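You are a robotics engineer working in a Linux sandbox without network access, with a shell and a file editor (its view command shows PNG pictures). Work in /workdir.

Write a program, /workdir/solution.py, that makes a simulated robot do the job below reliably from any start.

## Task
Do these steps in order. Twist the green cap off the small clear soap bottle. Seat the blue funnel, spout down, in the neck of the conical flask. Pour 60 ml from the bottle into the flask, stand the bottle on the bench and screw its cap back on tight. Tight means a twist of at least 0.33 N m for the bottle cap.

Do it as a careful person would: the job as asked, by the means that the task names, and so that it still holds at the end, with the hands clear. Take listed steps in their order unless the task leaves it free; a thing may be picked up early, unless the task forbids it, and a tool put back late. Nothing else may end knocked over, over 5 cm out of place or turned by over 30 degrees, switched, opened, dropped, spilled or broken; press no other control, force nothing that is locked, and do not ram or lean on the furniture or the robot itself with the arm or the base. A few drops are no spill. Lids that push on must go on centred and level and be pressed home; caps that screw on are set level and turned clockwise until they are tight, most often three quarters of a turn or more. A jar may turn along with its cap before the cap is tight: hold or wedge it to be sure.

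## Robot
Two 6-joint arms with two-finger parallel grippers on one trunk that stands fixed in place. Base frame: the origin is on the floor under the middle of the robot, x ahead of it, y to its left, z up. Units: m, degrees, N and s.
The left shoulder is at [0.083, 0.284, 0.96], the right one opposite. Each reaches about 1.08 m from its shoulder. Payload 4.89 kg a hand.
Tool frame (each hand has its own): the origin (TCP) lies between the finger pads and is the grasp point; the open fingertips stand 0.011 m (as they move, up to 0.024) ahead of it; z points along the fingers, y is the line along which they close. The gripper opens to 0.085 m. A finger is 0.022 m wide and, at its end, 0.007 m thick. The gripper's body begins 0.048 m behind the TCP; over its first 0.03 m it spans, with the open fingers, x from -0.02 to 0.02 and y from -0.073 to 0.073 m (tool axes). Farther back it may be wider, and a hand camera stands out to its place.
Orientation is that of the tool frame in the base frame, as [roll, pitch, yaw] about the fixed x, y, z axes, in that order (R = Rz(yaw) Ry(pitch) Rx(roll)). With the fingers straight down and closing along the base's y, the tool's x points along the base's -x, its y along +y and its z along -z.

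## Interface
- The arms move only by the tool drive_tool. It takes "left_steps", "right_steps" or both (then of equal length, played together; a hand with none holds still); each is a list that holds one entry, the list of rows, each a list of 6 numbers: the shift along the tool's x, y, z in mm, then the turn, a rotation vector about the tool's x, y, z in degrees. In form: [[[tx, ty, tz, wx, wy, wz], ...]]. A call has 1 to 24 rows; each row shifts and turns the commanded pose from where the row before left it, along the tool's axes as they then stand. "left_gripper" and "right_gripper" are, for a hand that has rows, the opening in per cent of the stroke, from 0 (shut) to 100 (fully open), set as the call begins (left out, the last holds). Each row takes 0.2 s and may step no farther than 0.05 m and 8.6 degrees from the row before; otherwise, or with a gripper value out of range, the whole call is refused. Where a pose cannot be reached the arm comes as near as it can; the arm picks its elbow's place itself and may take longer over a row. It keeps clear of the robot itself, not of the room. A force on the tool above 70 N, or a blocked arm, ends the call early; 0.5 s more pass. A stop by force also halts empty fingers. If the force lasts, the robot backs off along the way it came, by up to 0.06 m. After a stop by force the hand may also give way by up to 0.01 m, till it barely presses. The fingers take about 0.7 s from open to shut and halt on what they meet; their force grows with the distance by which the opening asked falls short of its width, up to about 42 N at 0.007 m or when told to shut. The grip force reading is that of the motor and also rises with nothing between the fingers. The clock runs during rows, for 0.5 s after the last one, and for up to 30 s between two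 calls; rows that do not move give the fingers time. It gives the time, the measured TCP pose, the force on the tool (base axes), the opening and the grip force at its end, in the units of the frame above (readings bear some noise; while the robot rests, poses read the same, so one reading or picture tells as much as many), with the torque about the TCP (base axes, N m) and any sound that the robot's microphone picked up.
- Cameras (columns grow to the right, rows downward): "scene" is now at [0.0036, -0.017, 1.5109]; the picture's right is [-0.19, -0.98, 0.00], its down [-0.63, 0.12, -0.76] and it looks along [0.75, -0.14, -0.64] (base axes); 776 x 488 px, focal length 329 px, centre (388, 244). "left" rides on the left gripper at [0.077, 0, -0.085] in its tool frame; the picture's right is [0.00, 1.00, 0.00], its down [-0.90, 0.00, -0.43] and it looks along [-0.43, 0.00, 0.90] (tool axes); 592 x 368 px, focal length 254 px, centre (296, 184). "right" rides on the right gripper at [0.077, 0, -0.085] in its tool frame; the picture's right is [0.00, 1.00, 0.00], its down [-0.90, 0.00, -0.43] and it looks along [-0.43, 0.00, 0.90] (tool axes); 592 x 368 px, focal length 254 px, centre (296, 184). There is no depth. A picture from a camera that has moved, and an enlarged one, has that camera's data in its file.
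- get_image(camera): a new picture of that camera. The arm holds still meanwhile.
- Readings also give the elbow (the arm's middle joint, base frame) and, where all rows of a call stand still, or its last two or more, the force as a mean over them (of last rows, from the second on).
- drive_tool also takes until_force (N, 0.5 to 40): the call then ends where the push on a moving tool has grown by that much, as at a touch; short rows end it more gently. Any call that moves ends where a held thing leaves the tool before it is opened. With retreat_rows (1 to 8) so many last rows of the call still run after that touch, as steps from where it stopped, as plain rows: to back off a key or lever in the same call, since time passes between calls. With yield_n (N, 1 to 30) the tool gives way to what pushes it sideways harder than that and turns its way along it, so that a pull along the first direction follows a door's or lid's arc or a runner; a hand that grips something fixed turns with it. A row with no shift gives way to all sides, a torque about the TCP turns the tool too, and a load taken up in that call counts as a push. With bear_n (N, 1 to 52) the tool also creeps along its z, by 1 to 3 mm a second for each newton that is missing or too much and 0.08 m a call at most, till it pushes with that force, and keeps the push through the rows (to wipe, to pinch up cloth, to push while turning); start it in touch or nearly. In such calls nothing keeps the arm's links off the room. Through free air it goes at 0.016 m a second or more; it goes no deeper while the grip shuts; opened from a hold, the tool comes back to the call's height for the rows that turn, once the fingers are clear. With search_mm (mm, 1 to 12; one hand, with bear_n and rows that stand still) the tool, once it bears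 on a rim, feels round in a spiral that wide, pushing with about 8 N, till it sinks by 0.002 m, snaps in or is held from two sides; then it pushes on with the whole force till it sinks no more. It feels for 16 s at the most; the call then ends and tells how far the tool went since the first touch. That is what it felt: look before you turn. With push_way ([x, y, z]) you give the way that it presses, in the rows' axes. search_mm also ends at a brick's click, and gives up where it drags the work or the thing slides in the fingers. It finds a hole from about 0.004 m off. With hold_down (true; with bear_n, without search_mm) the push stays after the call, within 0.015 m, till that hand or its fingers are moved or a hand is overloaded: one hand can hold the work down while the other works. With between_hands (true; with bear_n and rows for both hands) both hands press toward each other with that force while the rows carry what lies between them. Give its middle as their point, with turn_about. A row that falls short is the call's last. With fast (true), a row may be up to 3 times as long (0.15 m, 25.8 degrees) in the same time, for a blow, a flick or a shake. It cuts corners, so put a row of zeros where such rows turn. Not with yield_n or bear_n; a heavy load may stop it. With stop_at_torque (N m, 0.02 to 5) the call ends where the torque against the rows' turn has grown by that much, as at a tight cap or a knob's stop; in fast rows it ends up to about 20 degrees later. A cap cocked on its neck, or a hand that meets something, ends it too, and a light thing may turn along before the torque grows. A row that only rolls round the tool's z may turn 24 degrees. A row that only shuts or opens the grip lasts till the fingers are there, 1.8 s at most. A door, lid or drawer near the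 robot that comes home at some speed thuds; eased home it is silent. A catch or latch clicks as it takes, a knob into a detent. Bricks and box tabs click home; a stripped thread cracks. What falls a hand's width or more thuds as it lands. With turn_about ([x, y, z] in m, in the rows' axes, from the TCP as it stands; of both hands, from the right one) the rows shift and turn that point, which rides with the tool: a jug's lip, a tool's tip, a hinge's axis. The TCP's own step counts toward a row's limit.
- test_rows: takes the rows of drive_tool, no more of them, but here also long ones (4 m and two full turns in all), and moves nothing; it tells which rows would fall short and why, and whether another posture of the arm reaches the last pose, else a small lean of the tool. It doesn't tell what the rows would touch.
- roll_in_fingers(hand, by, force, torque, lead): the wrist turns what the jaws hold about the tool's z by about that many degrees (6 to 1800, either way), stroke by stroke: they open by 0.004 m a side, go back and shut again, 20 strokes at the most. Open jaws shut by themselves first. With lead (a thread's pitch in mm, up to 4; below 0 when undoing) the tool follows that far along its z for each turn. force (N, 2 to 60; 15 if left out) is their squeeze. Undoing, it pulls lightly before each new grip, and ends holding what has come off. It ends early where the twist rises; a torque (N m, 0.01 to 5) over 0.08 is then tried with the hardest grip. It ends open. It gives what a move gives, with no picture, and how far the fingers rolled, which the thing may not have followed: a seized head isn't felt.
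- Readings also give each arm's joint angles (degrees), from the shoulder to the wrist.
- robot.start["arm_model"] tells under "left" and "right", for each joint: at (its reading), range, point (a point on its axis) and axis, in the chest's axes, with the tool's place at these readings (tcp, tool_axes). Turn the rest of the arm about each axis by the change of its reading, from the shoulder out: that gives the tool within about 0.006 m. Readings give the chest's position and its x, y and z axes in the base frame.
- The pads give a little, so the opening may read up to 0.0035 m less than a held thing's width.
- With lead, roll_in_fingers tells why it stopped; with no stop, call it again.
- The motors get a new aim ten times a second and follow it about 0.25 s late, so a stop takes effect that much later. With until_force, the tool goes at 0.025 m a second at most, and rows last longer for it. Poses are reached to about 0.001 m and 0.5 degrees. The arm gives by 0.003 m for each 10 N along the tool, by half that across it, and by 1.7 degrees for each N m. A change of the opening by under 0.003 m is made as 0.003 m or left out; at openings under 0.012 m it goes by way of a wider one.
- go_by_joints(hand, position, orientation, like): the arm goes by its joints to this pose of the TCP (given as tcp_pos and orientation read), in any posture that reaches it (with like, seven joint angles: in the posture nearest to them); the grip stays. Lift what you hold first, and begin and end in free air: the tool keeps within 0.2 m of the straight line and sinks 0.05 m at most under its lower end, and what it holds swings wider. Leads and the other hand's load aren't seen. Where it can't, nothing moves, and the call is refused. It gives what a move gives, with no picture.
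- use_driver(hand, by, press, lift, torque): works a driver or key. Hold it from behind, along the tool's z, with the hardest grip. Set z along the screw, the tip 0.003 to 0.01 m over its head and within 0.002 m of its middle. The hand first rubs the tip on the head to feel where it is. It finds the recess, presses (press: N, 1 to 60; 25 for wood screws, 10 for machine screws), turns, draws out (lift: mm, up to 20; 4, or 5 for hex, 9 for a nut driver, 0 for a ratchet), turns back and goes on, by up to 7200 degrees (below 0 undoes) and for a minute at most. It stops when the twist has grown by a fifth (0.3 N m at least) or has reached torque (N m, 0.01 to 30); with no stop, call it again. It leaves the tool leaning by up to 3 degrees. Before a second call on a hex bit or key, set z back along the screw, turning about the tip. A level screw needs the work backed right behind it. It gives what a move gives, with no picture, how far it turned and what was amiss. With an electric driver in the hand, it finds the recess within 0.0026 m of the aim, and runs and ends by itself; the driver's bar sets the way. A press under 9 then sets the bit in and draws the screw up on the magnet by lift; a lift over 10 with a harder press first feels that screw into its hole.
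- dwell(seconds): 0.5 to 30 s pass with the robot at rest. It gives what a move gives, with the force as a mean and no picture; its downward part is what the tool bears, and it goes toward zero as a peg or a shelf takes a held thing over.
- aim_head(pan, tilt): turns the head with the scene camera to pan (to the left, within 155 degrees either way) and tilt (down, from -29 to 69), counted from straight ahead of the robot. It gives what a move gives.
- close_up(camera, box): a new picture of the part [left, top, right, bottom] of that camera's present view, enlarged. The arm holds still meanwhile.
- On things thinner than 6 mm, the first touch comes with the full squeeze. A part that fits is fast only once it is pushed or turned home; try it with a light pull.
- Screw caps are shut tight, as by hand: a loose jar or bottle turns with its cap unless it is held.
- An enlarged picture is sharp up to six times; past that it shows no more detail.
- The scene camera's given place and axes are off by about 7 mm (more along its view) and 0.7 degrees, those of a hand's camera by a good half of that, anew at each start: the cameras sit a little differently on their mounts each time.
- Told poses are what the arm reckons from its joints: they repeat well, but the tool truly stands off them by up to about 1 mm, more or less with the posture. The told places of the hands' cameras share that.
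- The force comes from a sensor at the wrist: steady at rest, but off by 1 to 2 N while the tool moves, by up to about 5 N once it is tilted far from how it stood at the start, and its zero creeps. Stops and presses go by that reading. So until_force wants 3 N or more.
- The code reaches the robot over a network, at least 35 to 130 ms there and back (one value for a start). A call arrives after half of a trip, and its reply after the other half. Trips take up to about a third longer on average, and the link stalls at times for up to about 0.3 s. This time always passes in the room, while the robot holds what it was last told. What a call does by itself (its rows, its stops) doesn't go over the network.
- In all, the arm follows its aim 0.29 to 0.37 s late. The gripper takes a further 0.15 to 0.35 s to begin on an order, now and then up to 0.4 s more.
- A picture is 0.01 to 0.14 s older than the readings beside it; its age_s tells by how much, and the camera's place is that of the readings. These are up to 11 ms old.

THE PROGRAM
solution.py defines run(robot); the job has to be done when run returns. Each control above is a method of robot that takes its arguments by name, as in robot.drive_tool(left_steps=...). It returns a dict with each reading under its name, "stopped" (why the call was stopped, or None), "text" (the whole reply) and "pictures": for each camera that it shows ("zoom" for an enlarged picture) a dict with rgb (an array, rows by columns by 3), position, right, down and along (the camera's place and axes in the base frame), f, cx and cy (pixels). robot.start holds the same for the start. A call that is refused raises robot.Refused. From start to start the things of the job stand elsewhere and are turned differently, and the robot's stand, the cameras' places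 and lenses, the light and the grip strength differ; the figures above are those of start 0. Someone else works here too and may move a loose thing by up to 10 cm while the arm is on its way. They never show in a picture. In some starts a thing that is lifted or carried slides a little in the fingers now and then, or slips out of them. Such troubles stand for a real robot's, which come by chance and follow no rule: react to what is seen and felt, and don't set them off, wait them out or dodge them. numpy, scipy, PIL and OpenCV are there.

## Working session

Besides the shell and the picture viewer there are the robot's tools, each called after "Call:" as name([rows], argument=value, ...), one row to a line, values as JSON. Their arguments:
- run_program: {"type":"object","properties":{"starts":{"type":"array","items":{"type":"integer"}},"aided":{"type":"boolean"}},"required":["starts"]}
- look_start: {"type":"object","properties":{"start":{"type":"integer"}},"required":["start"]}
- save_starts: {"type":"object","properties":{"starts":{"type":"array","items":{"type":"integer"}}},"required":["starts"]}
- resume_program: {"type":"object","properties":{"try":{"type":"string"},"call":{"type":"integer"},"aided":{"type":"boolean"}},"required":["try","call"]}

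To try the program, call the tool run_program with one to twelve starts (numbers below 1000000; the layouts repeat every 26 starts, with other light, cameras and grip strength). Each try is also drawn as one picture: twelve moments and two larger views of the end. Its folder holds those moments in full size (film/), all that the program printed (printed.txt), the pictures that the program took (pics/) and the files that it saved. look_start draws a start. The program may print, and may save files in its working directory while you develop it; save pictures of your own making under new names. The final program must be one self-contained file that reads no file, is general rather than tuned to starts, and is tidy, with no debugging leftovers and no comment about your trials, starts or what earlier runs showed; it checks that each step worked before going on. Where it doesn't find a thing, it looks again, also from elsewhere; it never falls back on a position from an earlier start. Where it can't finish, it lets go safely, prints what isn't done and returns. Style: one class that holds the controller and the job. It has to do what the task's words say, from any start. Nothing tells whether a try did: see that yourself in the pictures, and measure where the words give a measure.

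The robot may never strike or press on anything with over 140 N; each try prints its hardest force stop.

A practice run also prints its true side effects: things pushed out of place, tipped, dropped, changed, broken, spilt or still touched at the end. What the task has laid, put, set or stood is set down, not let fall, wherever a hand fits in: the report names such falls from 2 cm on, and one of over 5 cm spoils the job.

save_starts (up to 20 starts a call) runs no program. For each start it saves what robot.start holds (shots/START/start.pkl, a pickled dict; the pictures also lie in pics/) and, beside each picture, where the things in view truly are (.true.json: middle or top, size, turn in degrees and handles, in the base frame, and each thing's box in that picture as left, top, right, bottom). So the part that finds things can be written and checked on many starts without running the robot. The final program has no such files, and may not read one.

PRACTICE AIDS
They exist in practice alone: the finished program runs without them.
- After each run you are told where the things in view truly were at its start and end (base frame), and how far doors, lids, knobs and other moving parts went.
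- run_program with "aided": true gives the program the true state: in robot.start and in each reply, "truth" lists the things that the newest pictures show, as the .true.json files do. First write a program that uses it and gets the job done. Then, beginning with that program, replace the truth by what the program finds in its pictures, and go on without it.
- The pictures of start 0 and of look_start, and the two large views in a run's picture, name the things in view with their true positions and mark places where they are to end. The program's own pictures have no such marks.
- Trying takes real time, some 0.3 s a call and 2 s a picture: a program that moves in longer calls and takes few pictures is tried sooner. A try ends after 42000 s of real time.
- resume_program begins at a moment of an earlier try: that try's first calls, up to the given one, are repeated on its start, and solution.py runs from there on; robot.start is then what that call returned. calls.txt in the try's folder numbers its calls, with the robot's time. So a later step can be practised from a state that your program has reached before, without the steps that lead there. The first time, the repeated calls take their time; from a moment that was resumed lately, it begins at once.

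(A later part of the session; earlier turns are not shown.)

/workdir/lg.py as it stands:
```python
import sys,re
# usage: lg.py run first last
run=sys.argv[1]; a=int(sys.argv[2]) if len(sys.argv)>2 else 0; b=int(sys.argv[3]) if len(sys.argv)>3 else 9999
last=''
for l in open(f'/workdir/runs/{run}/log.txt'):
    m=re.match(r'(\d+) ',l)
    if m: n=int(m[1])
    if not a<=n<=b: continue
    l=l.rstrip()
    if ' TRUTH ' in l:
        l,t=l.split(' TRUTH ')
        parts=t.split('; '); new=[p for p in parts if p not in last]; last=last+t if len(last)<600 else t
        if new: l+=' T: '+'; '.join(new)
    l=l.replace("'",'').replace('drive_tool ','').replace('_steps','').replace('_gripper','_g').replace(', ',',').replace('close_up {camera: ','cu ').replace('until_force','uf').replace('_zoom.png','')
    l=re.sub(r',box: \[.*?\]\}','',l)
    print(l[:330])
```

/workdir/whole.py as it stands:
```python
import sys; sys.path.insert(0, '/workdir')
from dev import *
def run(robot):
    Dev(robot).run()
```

```bash
cd /workdir && cat dev.py && time python fake.py uncap,seat_funnel,pour,stand_bottle,recap "range(26)" 2>&1 | tail -32 | cut -c1-220
```

```text
import sys, time, pickle, os, glob, traceback
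sys.path.insert(0, '/workdir')
import numpy as np
np.set_printoptions(suppress=True, precision=4, linewidth=200)
import job
from job import *
class Dev(job.SoapJob):
    def __init__(s, robot, state=None):
        super().__init__(robot)
        s.n = 0; s.log = open('log.txt', 'w', buffering=1); s.truth = {}; s.meta = []
        if state:
            d = pickle.load(open(state, 'rb')); s.__dict__.update(d)
    def note(s, *w):
        print(s.n, '   #', *w, file=s.log)
    def call(s, control, **a):
        r = super().call(control, **a); s.n += 1
        if control == 'roll_in_fingers': s.note('keys', {k: v for k, v in r.items() if not k.startswith(('left', 'right', 'text', 'chest', 'head'))}); r.setdefault('fingers rolled', 270)
        if r.get('truth'):
            for t in r['truth']: s.truth[t['name']] = t
        hs = [h for h in SIDE if h+'_steps' in a or a.get('hand') == h]
        o = {k: (len(v[0]) if k.endswith('steps') else v) for k, v in a.items() if k not in ('like', 'position', 'orientation')}
        line = f"{s.n} {control} {o}"
        for h in hs: line += f" t={r['clock']} p={r[h+'_tcp_pos']} F={r[h+'_force']} T={r[h+'_wrist_torque']} w={r[h+'_width']}/{r[h+'_finger_force']} q={r[h+'_joint angles'][3:]}"
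        if 'pictures' in r and r['pictures']:
            fs = sorted(glob.glob('pics/*.png')); line += ' -> '+(os.path.basename(fs[-1]) if fs else '')
            if r.get('truth'): line += ' TRUTH '+'; '.join(f"{t['name'].split()[-1]} {t.get('centre')} y{t.get('yaw')} t{t.get('tilt')}" for t in r['truth'] if t['name'] in ('soap bottle', 'funnel', 'conical flask', 'bottle cap'))
        else:
            ex = [l for l in r['text'].split('\n') if not l.startswith(('clock', 'left_', 'right_', 'chest', 'head pan', 'left joints', 'right joints'))]
            if ex: line += ' >> '+str(ex)
        print(line, file=s.log)
        return r
    def picture(s, name, box=None):
        v = super().picture(name, box)
        fs = sorted(glob.glob('pics/*.png'))
        m = dict(n=s.n, file=os.path.basename(fs[-1]) if fs else '', view={k: x for k, x in vars(v).items() if k not in ('rgb', 'tints', 'blurred')}, truth=dict(s.truth), state=s.state(), read={k: x for k, x in s.read.items() if k not in ('pictures', 'text', 'arm_model')}, caller=[f.name for f in traceback.extract_stack()[-5:-1]])
        with open('meta.pkl', 'ab') as f: pickle.dump(m, f)
        return v
    def state(s):
        return pickle.loads(pickle.dumps({k: v for k, v in vars(s).items() if k not in ('robot', 'read', 'log', 'meta', 'head', 'lens', 'model')}))
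    def save(s, tag):
        d = s.state(); d['model'] = s.model
        if hasattr(s, 'lens'): d['lens'] = s.lens
        pickle.dump(d, open(f'state_{tag}.pkl', 'wb')); s.note('STATE', tag, 'at call', s.n)
    def true_xy(s, name):
        t = s.truth[{'cap': 'soap bottle' if s.capped else 'bottle cap', 'bottle': 'soap bottle', 'flask': 'conical flask', 'funnel': 'funnel'}[name]]
        o = np.array(t['centre'][:2])
        if name == 'funnel': o -= 0.01*s.level(t['yaw'])[:2]
        return o
    def examine(s, hand, *a):
        r = super().examine(hand, *a); name = s.held[hand].name
        t = s.truth.get({'cap': 'bottle cap', 'bottle': 'soap bottle', 'funnel': 'funnel'}[name])
        if t: s.note('   err', ((s.middle(name)-t['centre'])*1000).round(1), 'tilt', round(s.angle(s.where(name)[1], UP), 1), 'true', t.get('tilt'))
        return r
def _wrap(name):
    def step(s, *a):
        depth = getattr(s, 'depth', 0); s.depth = depth+1
        try:
            r = getattr(job.SoapJob, name)(s, *a)
            if not depth: s.depth = 0; s.save(f'{name}_{s.n}')
            return r
        except Exception as e:
            if not depth:
                s.note('TROUBLE', name, repr(e), [f'{x.name}:{x.lineno}' for x in traceback.extract_tb(e.__traceback__)][1:]); s.depth = 0; s.save(f'fail_{s.n}')
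            raise
        finally: s.depth = depth
    setattr(Dev, name, step)
for _n in 'survey uncap seat_funnel pour stand_bottle recap recover'.split(): _wrap(_n)
0 ['uncap 114s', 'seat_funnel 179s', 'pour 244s', 'stand_bottle 265s', 'recap 348s'] {'bottle': array([ 0.808, -0.26 ]), 'cap': array([ 0.808, -0.26 ])}  l:bottle l:bottle r:cap r:funnel l:funnel l:bottle l:bottle r:cap 
1 ['uncap 113s', 'seat_funnel 181s', 'pour 240s', 'stand_bottle 258s', 'recap 342s'] {'bottle': array([0.785, 0.04 ]), 'cap': array([0.785, 0.04 ])}  l:bottle l:bottle r:cap r:funnel l:funnel l:bottle l:bottle r:cap cpu 
2 ['uncap 88s', 'seat_funnel 154s', 'pour 215s', 'stand_bottle 232s', 'recap 323s'] {'bottle': array([0.799, 0.24 ]), 'cap': array([0.799, 0.24 ])}  r:bottle l:cap r:funnel l:funnel l:bottle r:bottle l:cap cpu 2.0
3 ['uncap 115s', 'seat_funnel 181s', 'pour 241s', 'stand_bottle 258s', 'recap 349s'] {'bottle': array([ 0.834, -0.1  ]), 'cap': array([ 0.834, -0.1  ])}  l:bottle l:bottle r:cap r:funnel l:funnel r:bottle l:bottle r:cap 
4 ['uncap 87s', 'seat_funnel 153s', 'pour 217s', 'stand_bottle 237s', 'recap 324s'] {'bottle': array([0.76 , 0.123]), 'cap': array([0.76 , 0.123])}  r:bottle l:cap r:funnel l:funnel l:bottle r:bottle l:cap cpu 1.4
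5 ['uncap 113s', 'seat_funnel 179s', 'pour 245s', 'stand_bottle 265s', 'recap 346s'] {'bottle': array([0.782, 0.04 ]), 'cap': array([0.782, 0.04 ])}  l:bottle l:bottle r:cap r:funnel l:funnel l:bottle l:bottle r:cap cpu 
6 ['uncap 114s', 'seat_funnel 181s', 'pour 246s', 'stand_bottle 267s', 'recap 349s'] {'bottle': array([ 0.816, -0.1  ]), 'cap': array([ 0.816, -0.1  ])}  l:bottle l:bottle r:cap r:funnel l:funnel l:bottle l:bottle r:cap 
7 ['uncap 89s', 'seat_funnel 155s', 'pour 216s', 'stand_bottle 233s', 'recap 323s'] {'bottle': array([0.704, 0.261]), 'cap': array([0.704, 0.261])}  r:bottle l:cap r:funnel l:funnel l:bottle r:bottle l:cap cpu 1.6
8 ['uncap 112s', 'seat_funnel 178s', 'pour 239s', 'stand_bottle 257s', 'recap 338s'] {'bottle': array([0.757, 0.08 ]), 'cap': array([0.757, 0.08 ])}  l:bottle l:bottle r:cap r:funnel l:funnel l:bottle l:bottle r:cap cpu 
9 ['uncap 111s', 'seat_funnel 178s', 'pour 246s', 'stand_bottle 268s', 'recap 348s'] {'bottle': array([ 0.718, -0.06 ]), 'cap': array([ 0.718, -0.06 ])}  l:bottle l:bottle r:cap r:funnel l:funnel l:bottle l:bottle r:cap 
10 ['uncap 114s', 'seat_funnel 180s', 'pour 245s', 'stand_bottle 267s', 'recap 349s'] {'bottle': array([ 0.724, -0.14 ]), 'cap': array([ 0.724, -0.14 ])}  l:bottle l:bottle r:cap r:funnel l:funnel l:bottle l:bottle r:cap
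11 ['uncap 115s', 'seat_funnel 180s', 'pour 245s', 'stand_bottle 266s', 'recap 347s'] {'bottle': array([0.802, 0.   ]), 'cap': array([0.802, 0.   ])}  l:bottle l:bottle r:cap r:funnel l:funnel l:bottle l:bottle r:cap cpu
12 ['uncap 88s', 'seat_funnel 154s', 'pour 216s', 'stand_bottle 234s', 'recap 323s'] {'bottle': array([0.792, 0.211]), 'cap': array([0.792, 0.211])}  r:bottle l:cap r:funnel l:funnel l:bottle r:bottle l:cap cpu 1.4
13 ['uncap 87s', 'seat_funnel 154s', 'pour 218s', 'stand_bottle 238s', 'recap 319s'] {'bottle': array([0.698, 0.033]), 'cap': array([0.698, 0.033])}  l:bottle r:cap r:funnel l:funnel l:bottle l:bottle r:cap cpu 1.4
14 ['uncap 89s', 'seat_funnel 152s', 'pour 213s', 'stand_bottle 230s', 'recap 320s'] {'bottle': array([0.683, 0.301]), 'cap': array([0.683, 0.301])}  r:bottle l:cap r:funnel l:funnel l:bottle r:bottle l:cap cpu 1.8
15 ['uncap 118s', 'seat_funnel 184s', 'pour 244s', 'stand_bottle 262s', 'recap 343s'] {'bottle': array([0.773, 0.06 ]), 'cap': array([0.773, 0.06 ])}  l:bottle l:bottle r:cap r:funnel l:funnel l:bottle l:bottle r:cap cpu
16 ['uncap 112s', 'seat_funnel 178s', 'pour 239s', 'stand_bottle 258s', 'recap 337s'] {'bottle': array([0.727, 0.12 ]), 'cap': array([0.727, 0.12 ])}  l:bottle l:bottle r:cap r:funnel l:funnel l:bottle l:bottle r:cap cpu
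17 ['uncap 120s', 'seat_funnel 186s', 'pour 246s', 'stand_bottle 265s', 'recap 355s'] {'bottle': array([ 0.834, -0.18 ]), 'cap': array([ 0.834, -0.18 ])}  l:bottle l:bottle r:cap r:funnel l:funnel r:bottle l:bottle r:cap
18 ['uncap 113s', 'seat_funnel 179s', 'pour 239s', 'stand_bottle 256s', 'recap 345s'] {'bottle': array([0.745, 0.22 ]), 'cap': array([0.745, 0.22 ])}  r:bottle r:bottle l:cap r:funnel l:funnel l:bottle r:bottle l:cap cpu
19 ['uncap 111s', 'seat_funnel 177s', 'pour 238s', 'stand_bottle 255s', 'recap 377s'] {'bottle': array([0.718, 0.18 ]), 'cap': array([0.718, 0.18 ])}  l:bottle l:bottle r:cap r:funnel l:funnel l:bottle l:cap r:bottle l:c
20 ['uncap 112s', 'seat_funnel 177s', 'pour 243s', 'stand_bottle 265s', 'recap 345s'] {'bottle': array([0.74, 0.1 ]), 'cap': array([0.74, 0.1 ])}  l:bottle l:bottle r:cap r:funnel l:funnel l:bottle l:bottle r:cap cpu 1.6
21 ['uncap 87s', 'seat_funnel 156s', 'pour 216s', 'stand_bottle 234s', 'recap 322s'] {'bottle': array([0.743, 0.141]), 'cap': array([0.743, 0.141])}  r:bottle l:cap r:funnel l:funnel l:bottle r:bottle l:cap cpu 1.7
22 ['uncap 114s', 'seat_funnel 180s', 'pour 247s', 'stand_bottle 270s', 'recap 351s'] {'bottle': array([0.79, 0.02]), 'cap': array([0.79, 0.02])}  l:bottle l:bottle r:cap r:funnel l:funnel l:bottle l:bottle r:cap cpu 1.5
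23 ['uncap 114s', 'seat_funnel 177s', 'pour 238s', 'stand_bottle 256s', 'recap 345s'] {'bottle': array([0.634, 0.38 ]), 'cap': array([0.634, 0.38 ])}  r:bottle r:bottle l:cap r:funnel l:funnel l:bottle r:bottle l:cap cpu
24 ['uncap 111s', 'seat_funnel 175s', 'pour 237s', 'stand_bottle 255s', 'recap 335s'] {'bottle': array([0.742, 0.1  ]), 'cap': array([0.742, 0.1  ])}  l:bottle l:bottle r:cap r:funnel l:funnel l:bottle l:bottle r:cap cpu
25 ['uncap 112s', 'seat_funnel 178s', 'pour 244s', 'stand_bottle 265s', 'recap 346s'] {'bottle': array([0.73, 0.  ]), 'cap': array([0.73, 0.  ])}  l:bottle l:bottle r:cap r:funnel l:funnel l:bottle l:bottle r:cap cpu 1.6
bad 0
real	0m44.385s
user	0m44.536s
sys	0m0.032s
```

```bash
cd /workdir && cp whole.py solution.py
```

```text
(no output)
```

Call:
run_program(starts=[260,261,262,263,264,265,266,267,268,269,270,271], aided=true)

```text
start 260: the program ran to its end; ended at 431 s after 276 calls; force stops 0; side effects: none; picture: runs/028_start260/film.png
truly, at the start (base frame, m): soap bottle middle [0.81, 0.132, 0.869], turned -144.0 degrees; funnel middle [0.818, -0.089, 0.862], turned 64.0 degrees; conical flask middle [1.003, 0.271, 0.867], turned 77.0 degrees
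truly, at the end (base frame, m): soap bottle middle [0.768, 0.06, 0.869], turned -149.0 degrees; funnel middle [1.012, 0.267, 0.937], turned -23.0 degrees; conical flask middle [1.003, 0.271, 0.867], turned 77.0 degrees
truly, parts that move: heat press tester power switch turns from -7 (shut) to 7 (open) degrees: -7 at the start, -7 to -7 on the way, -7 at the end; heat press tester heat dial turns from 0 (shut) to 160 (open) degrees: 0 at the start, 0 to 0 on the way, 0 at the end; heat press tester start button slides from 0 (shut) to 4 (open) mm: -0 at the start, -0 to -0 on the way, -0 at the end; heat press tester hot plate lid turns from 0 (shut) to 100 (open) degrees: -0 at the start, -0 to -0 on the way, -0 at the end
Done; the flask holds 59 ml.

start 261: the program ran to its end; ended at 452 s after 284 calls; force stops 0; side effects: none; picture: runs/028_start261/film.png
truly, at the start (base frame, m): soap bottle middle [0.972, 0.177, 0.869], turned -155.0 degrees; funnel middle [0.985, -0.054, 0.862], turned -44.0 degrees; conical flask middle [0.784, -0.231, 0.867], turned -43.0 degrees
truly, at the end (base frame, m): soap bottle middle [0.767, 0.059, 0.869], turned -170.0 degrees; funnel middle [0.788, -0.222, 0.937], turned 64.0 degrees; conical flask middle [0.784, -0.231, 0.867], turned -43.0 degrees
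truly, parts that move: heat press tester start button slides from 0 (shut) to 4 (open) mm: -0 at the start, -0 to -0 on the way, -0 at the end; heat press tester power switch turns from -7 (shut) to 7 (open) degrees: -7 at the start, -7 to -7 on the way, -7 at the end; heat press tester heat dial turns from 0 (shut) to 160 (open) degrees: 0 at the start, 0 to 0 on the way, 0 at the end; heat press tester hot plate lid turns from 0 (shut) to 100 (open) degrees: -0 at the start, -0 to -0 on the way, -0 at the end; heat press tester hot plate slides from 0 (shut) to 8 (open) mm: -0 at the start, -0 to -0 on the way, -0 at the end
Done; the flask holds 61 ml.

start 262: the program ran to its end; ended at 429 s after 267 calls; force stops 0; side effects: none; picture: runs/028_start262/film.png
truly, at the start (base frame, m): soap bottle middle [0.828, 0.245, 0.869], turned -72.0 degrees; funnel middle [0.847, -0.23, 0.862], turned 107.0 degrees; conical flask middle [0.794, 0.002, 0.867], turned 20.0 degrees; bottle cap middle [0.828, 0.245, 0.932], turned -72.0 degrees
truly, at the end (base frame, m): soap bottle middle [0.809, 0.24, 0.869], turned -91.0 degrees; funnel middle [0.793, -0.007, 0.937], turned -94.0 degrees; conical flask middle [0.794, 0.003, 0.867], turned 21.0 degrees; bottle cap middle [0.809, 0.24, 0.932], turned -133.0 degrees; heat press tester power switch middle [0.895, 0.51, 0.97], turned to -7.0 degrees (shut -7.0, open 7.0)
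truly, parts that move: heat press tester power switch turns from -7 (shut) to 7 (open) degrees: -7 at the start, -7 to -7 on the way, -7 at the end; heat press tester start button slides from 0 (shut) to 4 (open) mm: -0 at the start, -0 to -0 on the way, -0 at the end; heat press tester heat dial turns from 0 (shut) to 160 (open) degrees: 0 at the start, 0 to 0 on the way, 0 at the end; heat press tester hot plate lid turns from 0 (shut) to 100 (open) degrees: -0 at the start, -0 to -0 on the way, -0 at the end; heat press tester hot plate slides from 0 (shut) to 8 (open) mm: -0 at the start, -0 to -0 on the way, -0 at the end
Trying to pour 60 ml: the bottle slipped out of the left hand.
Done; the flask holds 59 ml.

start 263: the program ran to its end; ended at 422 s after 275 calls; force stops 0; side effects: none; picture: runs/028_start263/film.png
truly, at the start (base frame, m): soap bottle middle [0.811, -0.034, 0.869], turned -17.0 degrees; funnel middle [0.772, -0.262, 0.862], turned -142.0 degrees; conical flask middle [0.749, 0.074, 0.867], turned -17.0 degrees
truly, at the end (base frame, m): soap bottle middle [0.754, 0.259, 0.869], turned -27.0 degrees; funnel middle [0.745, 0.083, 0.937], turned 118.0 degrees; conical flask middle [0.749, 0.074, 0.867], turned -17.0 degrees; bottle cap middle [0.754, 0.259, 0.932], turned -58.0 degrees
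truly, parts that move: heat press tester power switch turns from -7 (shut) to 7 (open) degrees: -7 at the start, -7 to -7 on the way, -7 at the end; heat press tester start button slides from 0 (shut) to 4 (open) mm: -0 at the start, -0 to -0 on the way, -0 at the end; heat press tester heat dial turns from 0 (shut) to 160 (open) degrees: 0 at the start, 0 to 0 on the way, 0 at the end; heat press tester hot plate lid turns from 0 (shut) to 100 (open) degrees: -0 at the start, -0 to -0 on the way, -0 at the end; heat press tester hot plate slides from 0 (shut) to 8 (open) mm: -0 at the start, -0 to -0 on the way, -0 at the end
Done; the flask holds 60 ml.

start 264: the program ran to its end; ended at 377 s after 238 calls; force stops 0; side effects: none; picture: runs/028_start264/film.png
truly, at the start (base frame, m): soap bottle middle [0.76, 0.123, 0.869], turned -160.0 degrees; funnel middle [0.742, -0.268, 0.862], turned -19.0 degrees; conical flask middle [1.0, 0.042, 0.867], turned 110.0 degrees; bottle cap middle [0.76, 0.123, 0.932], turned -160.0 degrees
truly, at the end (base frame, m): soap bottle middle [0.763, 0.122, 0.869], turned -167.0 degrees; funnel middle [1.008, 0.048, 0.937], turned 38.0 degrees; conical flask middle [1.0, 0.042, 0.867], turned 110.0 degrees; bottle cap middle [0.763, 0.122, 0.932], turned 106.0 degrees; heat press tester power switch middle [0.895, 0.51, 0.97], turned to -7.0 degrees (shut -7.0, open 7.0)
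truly, parts that move: heat press tester power switch turns from -7 (shut) to 7 (open) degrees: -7 at the start, -7 to -7 on the way, -7 at the end; heat press tester start button slides from 0 (shut) to 4 (open) mm: -0 at the start, -0 to -0 on the way, -0 at the end; heat press tester heat dial turns from 0 (shut) to 160 (open) degrees: 0 at the start, 0 to 0 on the way, 0 at the end
Done; the flask holds 59 ml.

start 265: the program ran to its end; ended at 523 s after 325 calls; force stops 0; side effects: none; picture: runs/028_start265/film.png
truly, at the start (base frame, m): soap bottle middle [1.061, 0.199, 0.869], turned -123.0 degrees; funnel middle [1.006, -0.265, 0.862], turned 66.0 degrees; conical flask middle [0.998, 0.051, 0.867], turned 37.0 degrees
truly, at the end (base frame, m): soap bottle middle [0.782, 0.038, 0.869], turned -148.0 degrees; funnel middle [1.004, 0.043, 0.936], turned -53.0 degrees; conical flask middle [0.998, 0.051, 0.867], turned 37.0 degrees
truly, parts that move: heat press tester start button slides from 0 (shut) to 4 (open) mm: -0 at the start, -0 to -0 on the way, -0 at the end; heat press tester heat dial turns from 0 (shut) to 160 (open) degrees: 0 at the start, 0 to 0 on the way, 0 at the end; heat press tester power switch turns from -7 (shut) to 7 (open) degrees: -7 at the start, -7 to -7 on the way, -7 at the end; rub tester specimen clamp turns from 0 (shut) to 100 (open) degrees: -0 at the start, -0 to -0 on the way, -0 at the end
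Trying to twist the cap off: the cap slipped out of the right hand.
Done; the flask holds 59 ml.

start 266: the program ran to its end; ended at 474 s after 309 calls; force stops 0; side effects: none; picture: runs/028_start266/film.png
truly, at the start (base frame, m): soap bottle middle [0.917, 0.231, 0.869], turned -10.0 degrees; funnel middle [0.701, 0.065, 0.862], turned 118.0 degrees; conical flask middle [0.857, 0.088, 0.867], turned 144.0 degrees
truly, at the end (base frame, m): soap bottle middle [0.828, -0.099, 0.869], turned -34.0 degrees; funnel middle [0.859, 0.078, 0.937], turned -77.0 degrees; conical flask middle [0.857, 0.088, 0.867], turned 144.0 degrees; heat press tester power switch middle [0.895, 0.51, 0.97], turned to -7.0 degrees (shut -7.0, open 7.0)
truly, parts that move: heat press tester power switch turns from -7 (shut) to 7 (open) degrees: -7 at the start, -7 to -7 on the way, -7 at the end; heat press tester start button slides from 0 (shut) to 4 (open) mm: -0 at the start, -0 to -0 on the way, -0 at the end; heat press tester heat dial turns from 0 (shut) to 160 (open) degrees: 0 at the start, 0 to 0 on the way, 0 at the end; heat press tester hot plate lid turns from 0 (shut) to 100 (open) degrees: -0 at the start, -0 to -0 on the way, -0 at the end; heat press tester hot plate slides from 0 (shut) to 8 (open) mm: -0 at the start, -0 to -0 on the way, -0 at the end
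Trying to pour 60 ml: the bottle slipped out of the left hand.
Done; the flask holds 63 ml.

start 267: the program ran to its end; ended at 404 s after 262 calls; force stops 0; side effects: none; picture: runs/028_start267/film.png
truly, at the start (base frame, m): soap bottle middle [0.704, 0.261, 0.869], turned -19.0 degrees; funnel middle [0.91, -0.283, 0.862], turned -76.0 degrees; conical flask middle [0.743, 0.023, 0.867], turned 115.0 degrees; bottle cap middle [0.704, 0.261, 0.932], turned -19.0 degrees
truly, at the end (base frame, m): soap bottle middle [0.706, 0.26, 0.869], turned -20.0 degrees; funnel middle [0.744, 0.033, 0.936], turned 85.0 degrees; conical flask middle [0.743, 0.023, 0.867], turned 115.0 degrees; bottle cap middle [0.706, 0.26, 0.932], turned -90.0 degrees; heat press tester power switch middle [0.895, 0.51, 0.97], turned to -7.0 degrees (shut -7.0, open 7.0)
truly, parts that move: heat press tester power switch turns from -7 (shut) to 7 (open) degrees: -7 at the start, -7 to -7 on the way, -7 at the end; heat press tester start button slides from 0 (shut) to 4 (open) mm: -0 at the start, -0 to -0 on the way, -0 at the end; heat press tester heat dial turns from 0 (shut) to 160 (open) degrees: 0 at the start, 0 to 0 on the way, 0 at the end; rub tester specimen clamp turns from 0 (shut) to 100 (open) degrees: -0 at the start, -0 to -0 on the way, -0 at the end
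Done; the flask holds 60 ml.

start 268: the program ran to its end; ended at 509 s after 312 calls; force stops 0; side effects: none; picture: runs/028_start268/film.png
truly, at the start (base frame, m): soap bottle middle [0.849, 0.12, 0.869], turned -1.0 degrees; funnel middle [0.736, -0.238, 0.862], turned 39.0 degrees; conical flask middle [0.981, 0.158, 0.867], turned 1.0 degrees
truly, at the end (base frame, m): soap bottle middle [0.745, 0.101, 0.869], turned 11.0 degrees; funnel middle [0.991, 0.156, 0.937], turned -14.0 degrees; conical flask middle [0.981, 0.158, 0.867], turned 1.0 degrees; bottle cap middle [0.745, 0.101, 0.932], turned -67.0 degrees; heat press tester power switch middle [0.895, 0.51, 0.97], turned to -7.0 degrees (shut -7.0, open 7.0)
truly, parts that move: heat press tester power switch turns from -7 (shut) to 7 (open) degrees: -7 at the start, -7 to -7 on the way, -7 at the end; heat press tester start button slides from 0 (shut) to 4 (open) mm: -0 at the start, -0 to -0 on the way, -0 at the end; heat press tester heat dial turns from 0 (shut) to 160 (open) degrees: 0 at the start, 0 to 0 on the way, 0 at the end
Trying to twist the cap off: the bottle slipped out of the left hand.
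Trying to twist the cap off: the bottle slipped out of the left hand.
Done; the flask holds 61 ml.

start 269: the program ran to its end; ended at 416 s after 275 calls; force stops 0; side effects: none; picture: runs/028_start269/film.png
truly, at the start (base frame, m): soap bottle middle [0.785, 0.29, 0.869], turned -21.0 degrees; funnel middle [0.827, 0.07, 0.862], turned -36.0 degrees; conical flask middle [0.991, 0.107, 0.867], turned -107.0 degrees; bottle cap middle [0.785, 0.29, 0.932], turned -21.0 degrees
truly, at the end (base frame, m): soap bottle middle [0.738, -0.086, 0.869], turned -46.0 degrees; funnel middle [0.992, 0.117, 0.937], turned 82.0 degrees; conical flask middle [0.991, 0.107, 0.867], turned -107.0 degrees; bottle cap middle [0.738, -0.086, 0.932], turned -116.0 degrees
truly, parts that move: heat press tester power switch turns from -7 (shut) to 7 (open) degrees: -7 at the start, -7 to -7 on the way, -7 at the end; heat press tester start button slides from 0 (shut) to 4 (open) mm: -0 at the start, -0 to -0 on the way, -0 at the end; heat press tester heat dial turns from 0 (shut) to 160 (open) degrees: 0 at the start, 0 to 0 on the way, 0 at the end
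Done; the flask holds 60 ml.

start 270: the program ran to its end; ended at 445 s after 314 calls; force stops 0; side effects: none; picture: runs/028_start270/film.png
truly, at the start (base frame, m): soap bottle middle [0.765, -0.111, 0.869], turned -65.0 degrees; funnel middle [0.821, -0.332, 0.862], turned -24.0 degrees; conical flask middle [0.849, 0.009, 0.867], turned -158.0 degrees; bottle cap middle [0.765, -0.111, 0.932], turned -65.0 degrees
truly, at the end (base frame, m): soap bottle middle [0.725, -0.143, 0.869], turned -76.0 degrees; funnel middle [0.857, 0.015, 0.937], turned 39.0 degrees; conical flask middle [0.849, 0.009, 0.867], turned -158.0 degrees; bottle cap middle [0.725, -0.143, 0.932], turned -168.0 degrees
Trying to pour 60 ml: the bottle slipped out of the left hand.
Done; the flask holds 61 ml.

start 271: the program ran to its end; ended at 423 s after 280 calls; force stops 0; side effects: none; picture: runs/028_start271/film.png
truly, at the start (base frame, m): soap bottle middle [1.006, 0.126, 0.869], turned -55.0 degrees; funnel middle [0.829, -0.186, 0.862], turned 162.0 degrees; conical flask middle [0.835, 0.217, 0.867], turned 84.0 degrees
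truly, at the end (base frame, m): soap bottle middle [0.798, 0.02, 0.869], turned -100.0 degrees; funnel middle [0.85, 0.211, 0.936], turned -131.0 degrees; conical flask middle [0.856, 0.218, 0.867], turned 86.0 degrees
truly, parts that move: heat press tester start button slides from 0 (shut) to 4 (open) mm: -0 at the start, -0 to -0 on the way, -0 at the end; heat press tester power switch turns from -7 (shut) to 7 (open) degrees: -7 at the start, -7 to -7 on the way, -7 at the end; heat press tester heat dial turns from 0 (shut) to 160 (open) degrees: 0 at the start, 0 to 0 on the way, 0 at the end
Done; the flask holds 59 ml.
```

```bash
cd /workdir && for s in 260 261 262 263 264 265 266 267 268 269 270 271; do echo "== $s: $(grep -E 'STOCK|DOSE' runs/028_start$s/log.txt | sed -E 's/^[0-9]+ +# //; s/content/c/; s/STOCK/S/; s/DOSE/D/' | tr '\n' '|')"; grep -E 'TROUBLE|# CAP|cap early|seat early' runs/028_start$s/log.txt | cut -c1-170; done
```

```text
== 260: S 0 c 250|D 76.8 8|S 0 c 196.3|D 80.4 8|S 0 c 164.8|D 84.0 8|S 0 c 133.0|D 87.6 8|S 26.1 c 102.8|D 91.3 8|S 54.5 c 75.6|D 91.5 3|S 59.3 c 70.2|
131    # seat early 0.002124413840433048
259    # cap early 0.005079429449335704
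262    # CAP [-0.0013  0.0005  0.0046] 4.5
267    # CAP [-0.0011  0.0005  0.0032] 0.5
== 261: S 0 c 250|D 76.8 8|S 0 c 196.3|D 80.4 8|S 0 c 164.8|D 84.0 8|S 25.6 c 134.2|D 87.4 8|S 52.3 c 106.1|D 88.0 3|S 57.6 c 98.3|D 87.6 3|S 60.6 c 97.0|
138    # seat early 0.0005822376204154267
266    # cap early 0.0034861099858898292
269    # CAP [ 0.0005 -0.0005  0.0021] 4.3
275    # CAP [-0.0004  0.001   0.0012] 1.2
== 262: S 0 c 250|D 76.8 8|S 0 c 196.3|D 80.4 8|S 0 c 164.8|D 84.0 8|S 30.8 c 134.9|D 86.7 8|S 52.7 c 110.6|D 87.4 3|S 58.9 c 104.8|
103    # seat early -0.002086381671639659
128    # TROUBLE pour RuntimeError('the bottle slipped out of the left hand') ['pour:1633', 'get_ready_to_pour:1589', 'lift:396', 'travel:392', 'follow:331', 'check_loads
250    # cap early 0.0029317734646993054
253    # CAP [-0.001  -0.0001  0.0028] 3.8
258    # CAP [-0.0006  0.0001  0.0015] 1.9
== 263: S 0 c 250|D 76.8 8|S 0 c 196.3|D 80.4 8|S 0 c 164.8|D 84.0 8|S 0 c 133.0|D 87.6 8|S 33.6 c 103.8|D 90.0 8|S 54.9 c 82.3|D 90.6 3|S 60.2 c 77.1|
126    # seat early -6.289546311744054e-05
256    # cap early 0.016132738176295902
257    # cap early 0.0039327381762959135
260    # CAP [0.0034 0.0002 0.0014] 2.3
266    # CAP [ 0.0019  0.0002 -0.0002] 1.2
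== 264: S 0 c 250|D 76.8 8|S 0 c 196.3|D 80.4 8|S 0 c 164.8|D 84.0 8|S 31.8 c 135.0|D 86.6 8|S 54.5 c 111.8|D 87.0 3|S 59.3 c 106.0|
100    # seat early -0.0009300198686431616
220    # cap early 0.0037133215826768984
223    # CAP [-0.0005  0.0001  0.0043] 1.9
229    # CAP [-0.0003 -0.0003  0.0013] 1.8
== 265: S 0 c 250|D 76.8 8|S 0 c 196.3|D 80.4 8|S 0 c 164.8|D 84.0 8|S 0 c 133.0|D 87.6 8|S 37.4 c 104.1|D 89.5 8|S 56.7 c 85.9|D 89.4 3|S 58.9 c 79.2|
80    # TROUBLE uncap RuntimeError('the cap slipped out of the right hand') ['uncap:1268', 'leave_cap:1285', 'stand:1144', 'go:358', 'follow:331', 'check_loads:354']
177    # seat early -0.002124459552555913
306    # cap early 0.0041185833689292295
309    # CAP [-0.0005  0.0001  0.0035] 1.5
316    # CAP [-0.0003 -0.0001  0.0011] 0.8
== 266: S 0 c 250|D 76.8 8|S 0 c 196.3|D 80.4 8|S 0 c 164.8|D 84.0 8|S 26.1 c 134.2|D 87.3 8|S 50.1 c 106.2|D 88.5 3|S 56.2 c 95.5|D 88.5 3|S 62.7 c 96.0|
131    # seat early 0.0005451431797437456
165    # TROUBLE pour RuntimeError('the bottle slipped out of the left hand') ['pour:1633', 'get_ready_to_pour:1589', 'lift:396', 'travel:392', 'follow:331', 'check_loads
289    # cap early 0.016673755768174092
290    # cap early 0.004173755768174137
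293    # CAP [-0.0031  0.0009  0.004 ] 2.2
300    # CAP [-0.0028  0.0018  0.0019] 0.6
== 267: S 0 c 250|D 76.8 8|S 0 c 196.3|D 80.4 8|S 0 c 164.8|D 84.0 8|S 0 c 133.0|D 87.6 8|S 26.6 c 102.8|D 91.2 8|S 54.9 c 76.3|D 91.4 3|S 60.2 c 71.6|
111    # seat early -0.001116574998665465
243    # cap early 0.004076960224845383
246    # CAP [0.0021 0.001  0.0025] 3.0
253    # CAP [ 0.0015  0.0008 -0.0005] 2.5
== 268: S 0 c 250|D 76.8 8|S 0 c 196.3|D 80.4 8|S 0 c 164.8|D 84.0 8|S 24.7 c 134.0|D 87.5 8|S 51.0 c 105.2|D 88.4 3|S 58.4 c 98.2|D 87.2 3|S 60.6 c 97.9|
38    # TROUBLE uncap RuntimeError('the bottle slipped out of the left hand') ['uncap:1266', 'steady_bottle:1227', 'stand:1127', 'lift:396', 'travel:392', 'follow:331', '
57    # TROUBLE uncap RuntimeError('the bottle slipped out of the left hand') ['uncap:1266', 'steady_bottle:1227', 'stand:1127', 'lift:396', 'travel:392', 'follow:331', '
162    # seat early -0.003502003070737114
293    # cap early 0.016478198655209497
294    # cap early 0.00417819865520952
297    # CAP [ 0.0003 -0.0011  0.0034] 0.9
303    # CAP [ 0.0003 -0.0008  0.0004] 0.4
== 269: S 0 c 250|D 76.8 8|S 0 c 196.3|D 80.4 8|S 0 c 164.8|D 84.0 8|S 36.4 c 135.5|D 85.9 8|S 54.5 c 116.1|D 86.5 3|S 60.2 c 111.8|
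134    # seat early -2.9862459489327087e-05
256    # cap early 0.0033379156182150593
259    # CAP [-0.0006  0.0001  0.0042] 2.2
266    # CAP [-0.0001  0.      0.001 ] 0.9
== 270: S 0 c 250|D 76.8 8|S 0 c 196.3|D 80.4 8|S 0 c 164.8|D 84.0 8|S 34.1 c 135.3|D 86.2 8|S 54.5 c 114.4|D 86.7 3|S 58.4 c 106.8|D 86.1 3|S 61.5 c 109.8|
143    # seat early -0.001969075990161273
166    # TROUBLE pour RuntimeError('the bottle slipped out of the left hand') ['pour:1633', 'get_ready_to_pour:1589', 'lift:396', 'travel:392', 'follow:331', 'check_loads
296    # cap early 0.004216449871967787
299    # CAP [ 0.     -0.0007  0.0021] 2.8
305    # CAP [-0.0002 -0.0005 -0.001 ] 1.8
== 271: S 0 c 250|D 76.8 8|S 0 c 196.3|D 80.4 8|S 0 c 164.8|D 84.0 8|S 15.5 c 131.6|D 88.9 8|S 54.5 c 95.9|D 88.9 3|S 58.9 c 88.9|
139    # seat early -0.0017237324514127739
261    # cap early 0.003391743894400445
264    # CAP [-0.0001  0.001   0.0037] 2.1
271    # CAP [-0.0006  0.001   0.0018] 1.0
```

```bash
cd /workdir && grep -n -o -E "^[0-9]+ .*flask \[[^]]*\]" runs/028_start271/log.txt | sed -E 's/^[0-9]+:([0-9]+) .*(flask \[[^]]*\])$/\1 \2/' | awk '{k=$2$3$4$5; if (k!=p) print; p=k}' | head -20; cat runs/028_start271/printed.txt | tail -5; ls runs/028_start271
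```

```text
4 flask [0.835, 0.217, 0.867]
22 flask [0.8468 0.2126 0.8   ]
23 flask [0.835, 0.217, 0.867]
23 flask [0.8281 0.2197 0.8   ]
24 flask [0.835, 0.217, 0.867]
24 flask [0.8332 0.2172 0.8   ]
25 flask [0.835, 0.217, 0.867]
30 flask [0.8353 0.2133 0.8   ]
31 flask [0.835, 0.217, 0.867]
35 flask [0.855, 0.22, 0.867]
40 flask [0.857, 0.218, 0.867]
44 flask [0.8342 0.2113 0.8   ]
45 flask [0.857, 0.218, 0.867]
46 flask [0.9287 0.0456 0.8   ]
47 flask [0.857, 0.218, 0.867]
47 flask [0.888  0.1243 0.8   ]
48 flask [0.857, 0.218, 0.867]
48 flask [0.9667 0.0357 0.8   ]
49 flask [0.857, 0.218, 0.867]
50 flask [0.9389 0.3808 0.8   ]
Done; the flask holds 59 ml.
calls.txt
film
film.png
log.txt
meta.pkl
pics
printed.txt
solution.py
state_pour_220.pkl
state_recap_275.pkl
state_seat_funnel_148.pkl
state_seat_funnel_280.pkl
state_stand_bottle_234.pkl
state_survey_26.pkl
state_uncap_94.pkl
```

```bash
cd /workdir && python lg.py 028_start271 26 70 | cut -c1-230
```

```text
26 get_image {camera: scene} -> 029_scene.png T: bottle [1.006,0.126,0.869] y-55.0 t0; funnel [0.829,-0.186,0.862] y162.0 t0; flask [0.835,0.217,0.867] y84.0 t0
26    # STATE survey_26 at call 26
27 cu left -> 030
27    # confirm left cap [1.0032 0.1268 0.9228] 1.0 -0.0001
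28 go_by_joints {hand: left} t=25.3 p=[0.55,0.3602,1.1998] F=[0.4,-0.9,-1.4] T=[-0.16,-0.06,0.07] w=0.0853/0.1 q=[108.0,-21.9,-38.9,-19.4]
29 {left: 15,left_g: 100} t=29.1 p=[0.9268,0.1171,0.9987] F=[-0.1,-0.8,-0.1] T=[-0.13,0.08,0.07] w=0.0853/0.1 q=[53.4,6.7,-113.1,3.1]
30 cu right -> 034 T: cap [1.006,0.126,0.932] y-55.0 t0
30    # confirm right flask [0.8353 0.2133 0.8   ] 0.67 0.0
31 cu left -> 035
31    # confirm left cap [1.0066 0.1239 0.9228] 1.0 0.0021
32 {left: 5} t=31.3 p=[0.9323,0.1151,0.8717] F=[0.5,-0.8,-0.5] T=[-0.1,0.05,0.11] w=0.0853/0.0 q=[56.9,18.8,-113.9,3.2]
33 cu left -> 037
33    # confirm left cap [1.006  0.1242 0.9228] 1.0 0.0026
34 {left: 14,uf: 4} t=35.1 p=[0.9995,0.1236,0.8639] F=[0.9,-0.6,-0.2] T=[-0.12,0.1,0.08] w=0.0853/0.1 q=[37.3,9.4,-111.1,2.8] >> [the left forearm leant on something,up to 6 N]
35 cu left -> 040 T: flask [0.855,0.22,0.867] y85.0 t0
35    # confirm left cap [1.0055 0.1243 0.9228] 0.99 0.0019
36 {left: 2} t=36.5 p=[1.0006,0.1237,0.8637] F=[0.4,-1.2,-0.2] T=[-0.1,0.09,0.13] w=0.0853/0.0 q=[36.9,9.3,-111.1,2.8] >> [the left forearm leant on something,up to 11 N]
37 {left: 2} t=37.7 p=[1.0006,0.1239,0.8654] F=[0.3,-0.9,-0.8] T=[-0.1,0.01,0.08] w=0.0853/0.0 q=[36.8,9.7,-111.9,2.4] >> [the left forearm leant on something,up to 16 N]
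38 {left: 2,left_g: 0} t=40.1 p=[1.0011,0.1242,0.866] F=[0.9,-0.5,1.0] T=[0.0,-0.03,0.12] w=0.0608/44.8 q=[36.5,9.8,-112.1,2.4] >> [the left forearm leant on something,up to 19 N]
39 {left: 8} t=42.6 p=[1.0009,0.1235,1.0349] F=[0.5,-1.4,-2.9] T=[-0.08,-0.01,0.15] w=0.0608/44.3 q=[21.9,-10.8,-112.1,2.6] >> [the left forearm leant on something,up to 16 N]
40 cu scene -> 046 T: bottle [1.006,0.126,1.038] y-55.0 t1; flask [0.857,0.218,0.867] y86.0 t0; cap [1.007,0.126,1.101] y-55.0 t1
41 cu left -> 047
41    # refine bottle [0.001  0.     0.0005] 0.62 [0.   0.93]
41    # examine bottle [ 0.0017  0.0003 -0.0003] 0.6 0.39
41    #    err [-1.  -2.   1.6] tilt 0.2 true 1
42 {left: 10} t=46.4 p=[0.7942,0.0228,1.0385] F=[0.4,0.4,-3.5] T=[-0.18,-0.04,-0.1] w=0.0599/40.6 q=[79.8,15.4,-76.7,-1.7]
43 cu left -> 050 T: bottle [0.8,0.022,1.041] y-95.0 t1; cap [0.8,0.021,1.104] y-95.0 t1
43    # confirm left funnel [ 0.8364 -0.1929  0.8   ] 0.71 0.0002
44 cu right -> 051
44    # confirm right flask [0.8342 0.2113 0.8   ] 0.21 -0.0
45 get_image {camera: left} -> 052_left.png
46 cu left -> 053 T: cap [0.801,0.021,1.104] y-95.0 t1
46    # confirm left flask [0.9287 0.0456 0.8   ] 0.27 0.0002
47 cu left -> 054
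47    # confirm left flask [0.888  0.1243 0.8   ] 0.19 0.0001
48 cu left -> 055
48    # confirm left flask [0.9667 0.0357 0.8   ] 0.24 -0.0001
49 get_image {camera: right} -> 056_right.png T: cap [0.801,0.021,1.104] y-95.0 t1
50 cu right -> 057
50    # confirm right flask [0.9389 0.3808 0.8   ] 0.33 0.0
51 cu right -> 058
51    # confirm right flask [0.8567 0.2142 0.8   ] 0.8 0.0004
52 {left: 5} t=50.2 p=[0.795,0.0224,0.8885] F=[0.4,-0.1,-3.5] T=[-0.19,-0.04,-0.02] w=0.0599/40.9 q=[86.5,32.7,-76.8,-1.7]
53 cu scene -> 060 T: bottle [0.8,0.021,0.891] y-95.0 t1; cap [0.801,0.021,0.954] y-95.0 t1
54 cu left -> 061
55 cu right -> 062 T: cap [0.801,0.021,0.955] y-95.0 t1
55    # refine bottle [-0.0005  0.0001  0.0003] 0.43 [0.98 0.93 0.99]
55    # examine bottle [-0.0004  0.0004  0.0019] 0.4 0.84
55    #    err [-0.1 -1.3  1.6] tilt 0.4 true 1
56 {left: 7,uf: 4} t=54.0 p=[0.793,0.022,0.8696] F=[0.4,-0.4,-3.3] T=[-0.17,-0.02,0.02] w=0.0599/41.0 q=[86.9,34.1,-77.6,-1.5]
57 {left: 24,uf: 4} t=56.0 p=[0.7934,0.0223,0.8666] F=[-0.4,0.1,-1.6] T=[-0.23,-0.22,0.0] w=0.0599/41.1 q=[87.1,34.8,-77.6,-1.5] >> ["stopped in row 7 (left hand): the force on the tool changed by as much as was asked; the command
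58 {left: 2,left_g: 100} t=57.6 p=[0.7933,0.0223,0.8666] F=[0.0,-0.2,-2.0] T=[-0.23,-0.14,0.02] w=0.0853/0.1 q=[87.1,35.0,-77.6,-1.5]
59 {left: 7,left_g: 100} t=59.8 p=[0.7321,0.0554,0.9996] F=[0.7,-0.6,-2.3] T=[-0.23,-0.15,-0.02] w=0.0853/0.1 q=[96.1,25.3,-75.2,-1.9]
60 cu left -> 069 T: bottle [0.797,0.021,0.869] y-94.0 t0; cap [0.797,0.021,0.932] y-94.0 t0
60    # confirm left funnel [ 0.8369 -0.1931  0.8   ] 0.99 0.0011
61 cu left -> 070
61    # confirm left flask [0.8566 0.216  0.8   ] 0.3 0.0
62 cu right -> 071
62    # confirm right flask [0.8568 0.2141 0.8   ] 0.8 0.0005
63 cu left -> 072
63    # confirm left cap [0.797  0.0194 0.9228] 1.0 0.0016
64 {left: 5} t=62.4 p=[0.731,0.056,0.8713] F=[0.6,-0.7,-1.8] T=[-0.22,-0.08,0.04] w=0.0853/0.1 q=[101.0,41.6,-75.2,-1.8]
65 cu left -> 074
65    # confirm left cap [0.796  0.0204 0.9228] 1.0 0.0021
66 {left: 14,uf: 4} t=66.2 p=[0.7922,0.0226,0.863] F=[0.0,0.3,-1.9] T=[-0.25,-0.11,-0.03] w=0.0853/0.1 q=[87.4,35.5,-76.9,-1.6]
67 cu left -> 077
67    # confirm left cap [0.7963 0.02   0.9228] 0.98 0.0019
68 {left: 2,left_g: 0} t=68.8 p=[0.7921,0.0227,0.8629] F=[-0.6,0.4,-1.4] T=[-0.22,0.0,-0.02] w=0.0599/44.1 q=[87.4,35.5,-76.9,-1.6]
69 {right: 15,right_g: 70} t=73.3 p=[0.797,0.0204,1.0083] F=[-0.2,-0.1,0.0] T=[0.02,-0.03,-0.02] w=0.0591/0.1 q=[21.7,80.1,90.2,5.9]
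70 cu left -> 081
70    # confirm left funnel [ 0.8369 -0.1939  0.8   ] 0.96 0.0011
```

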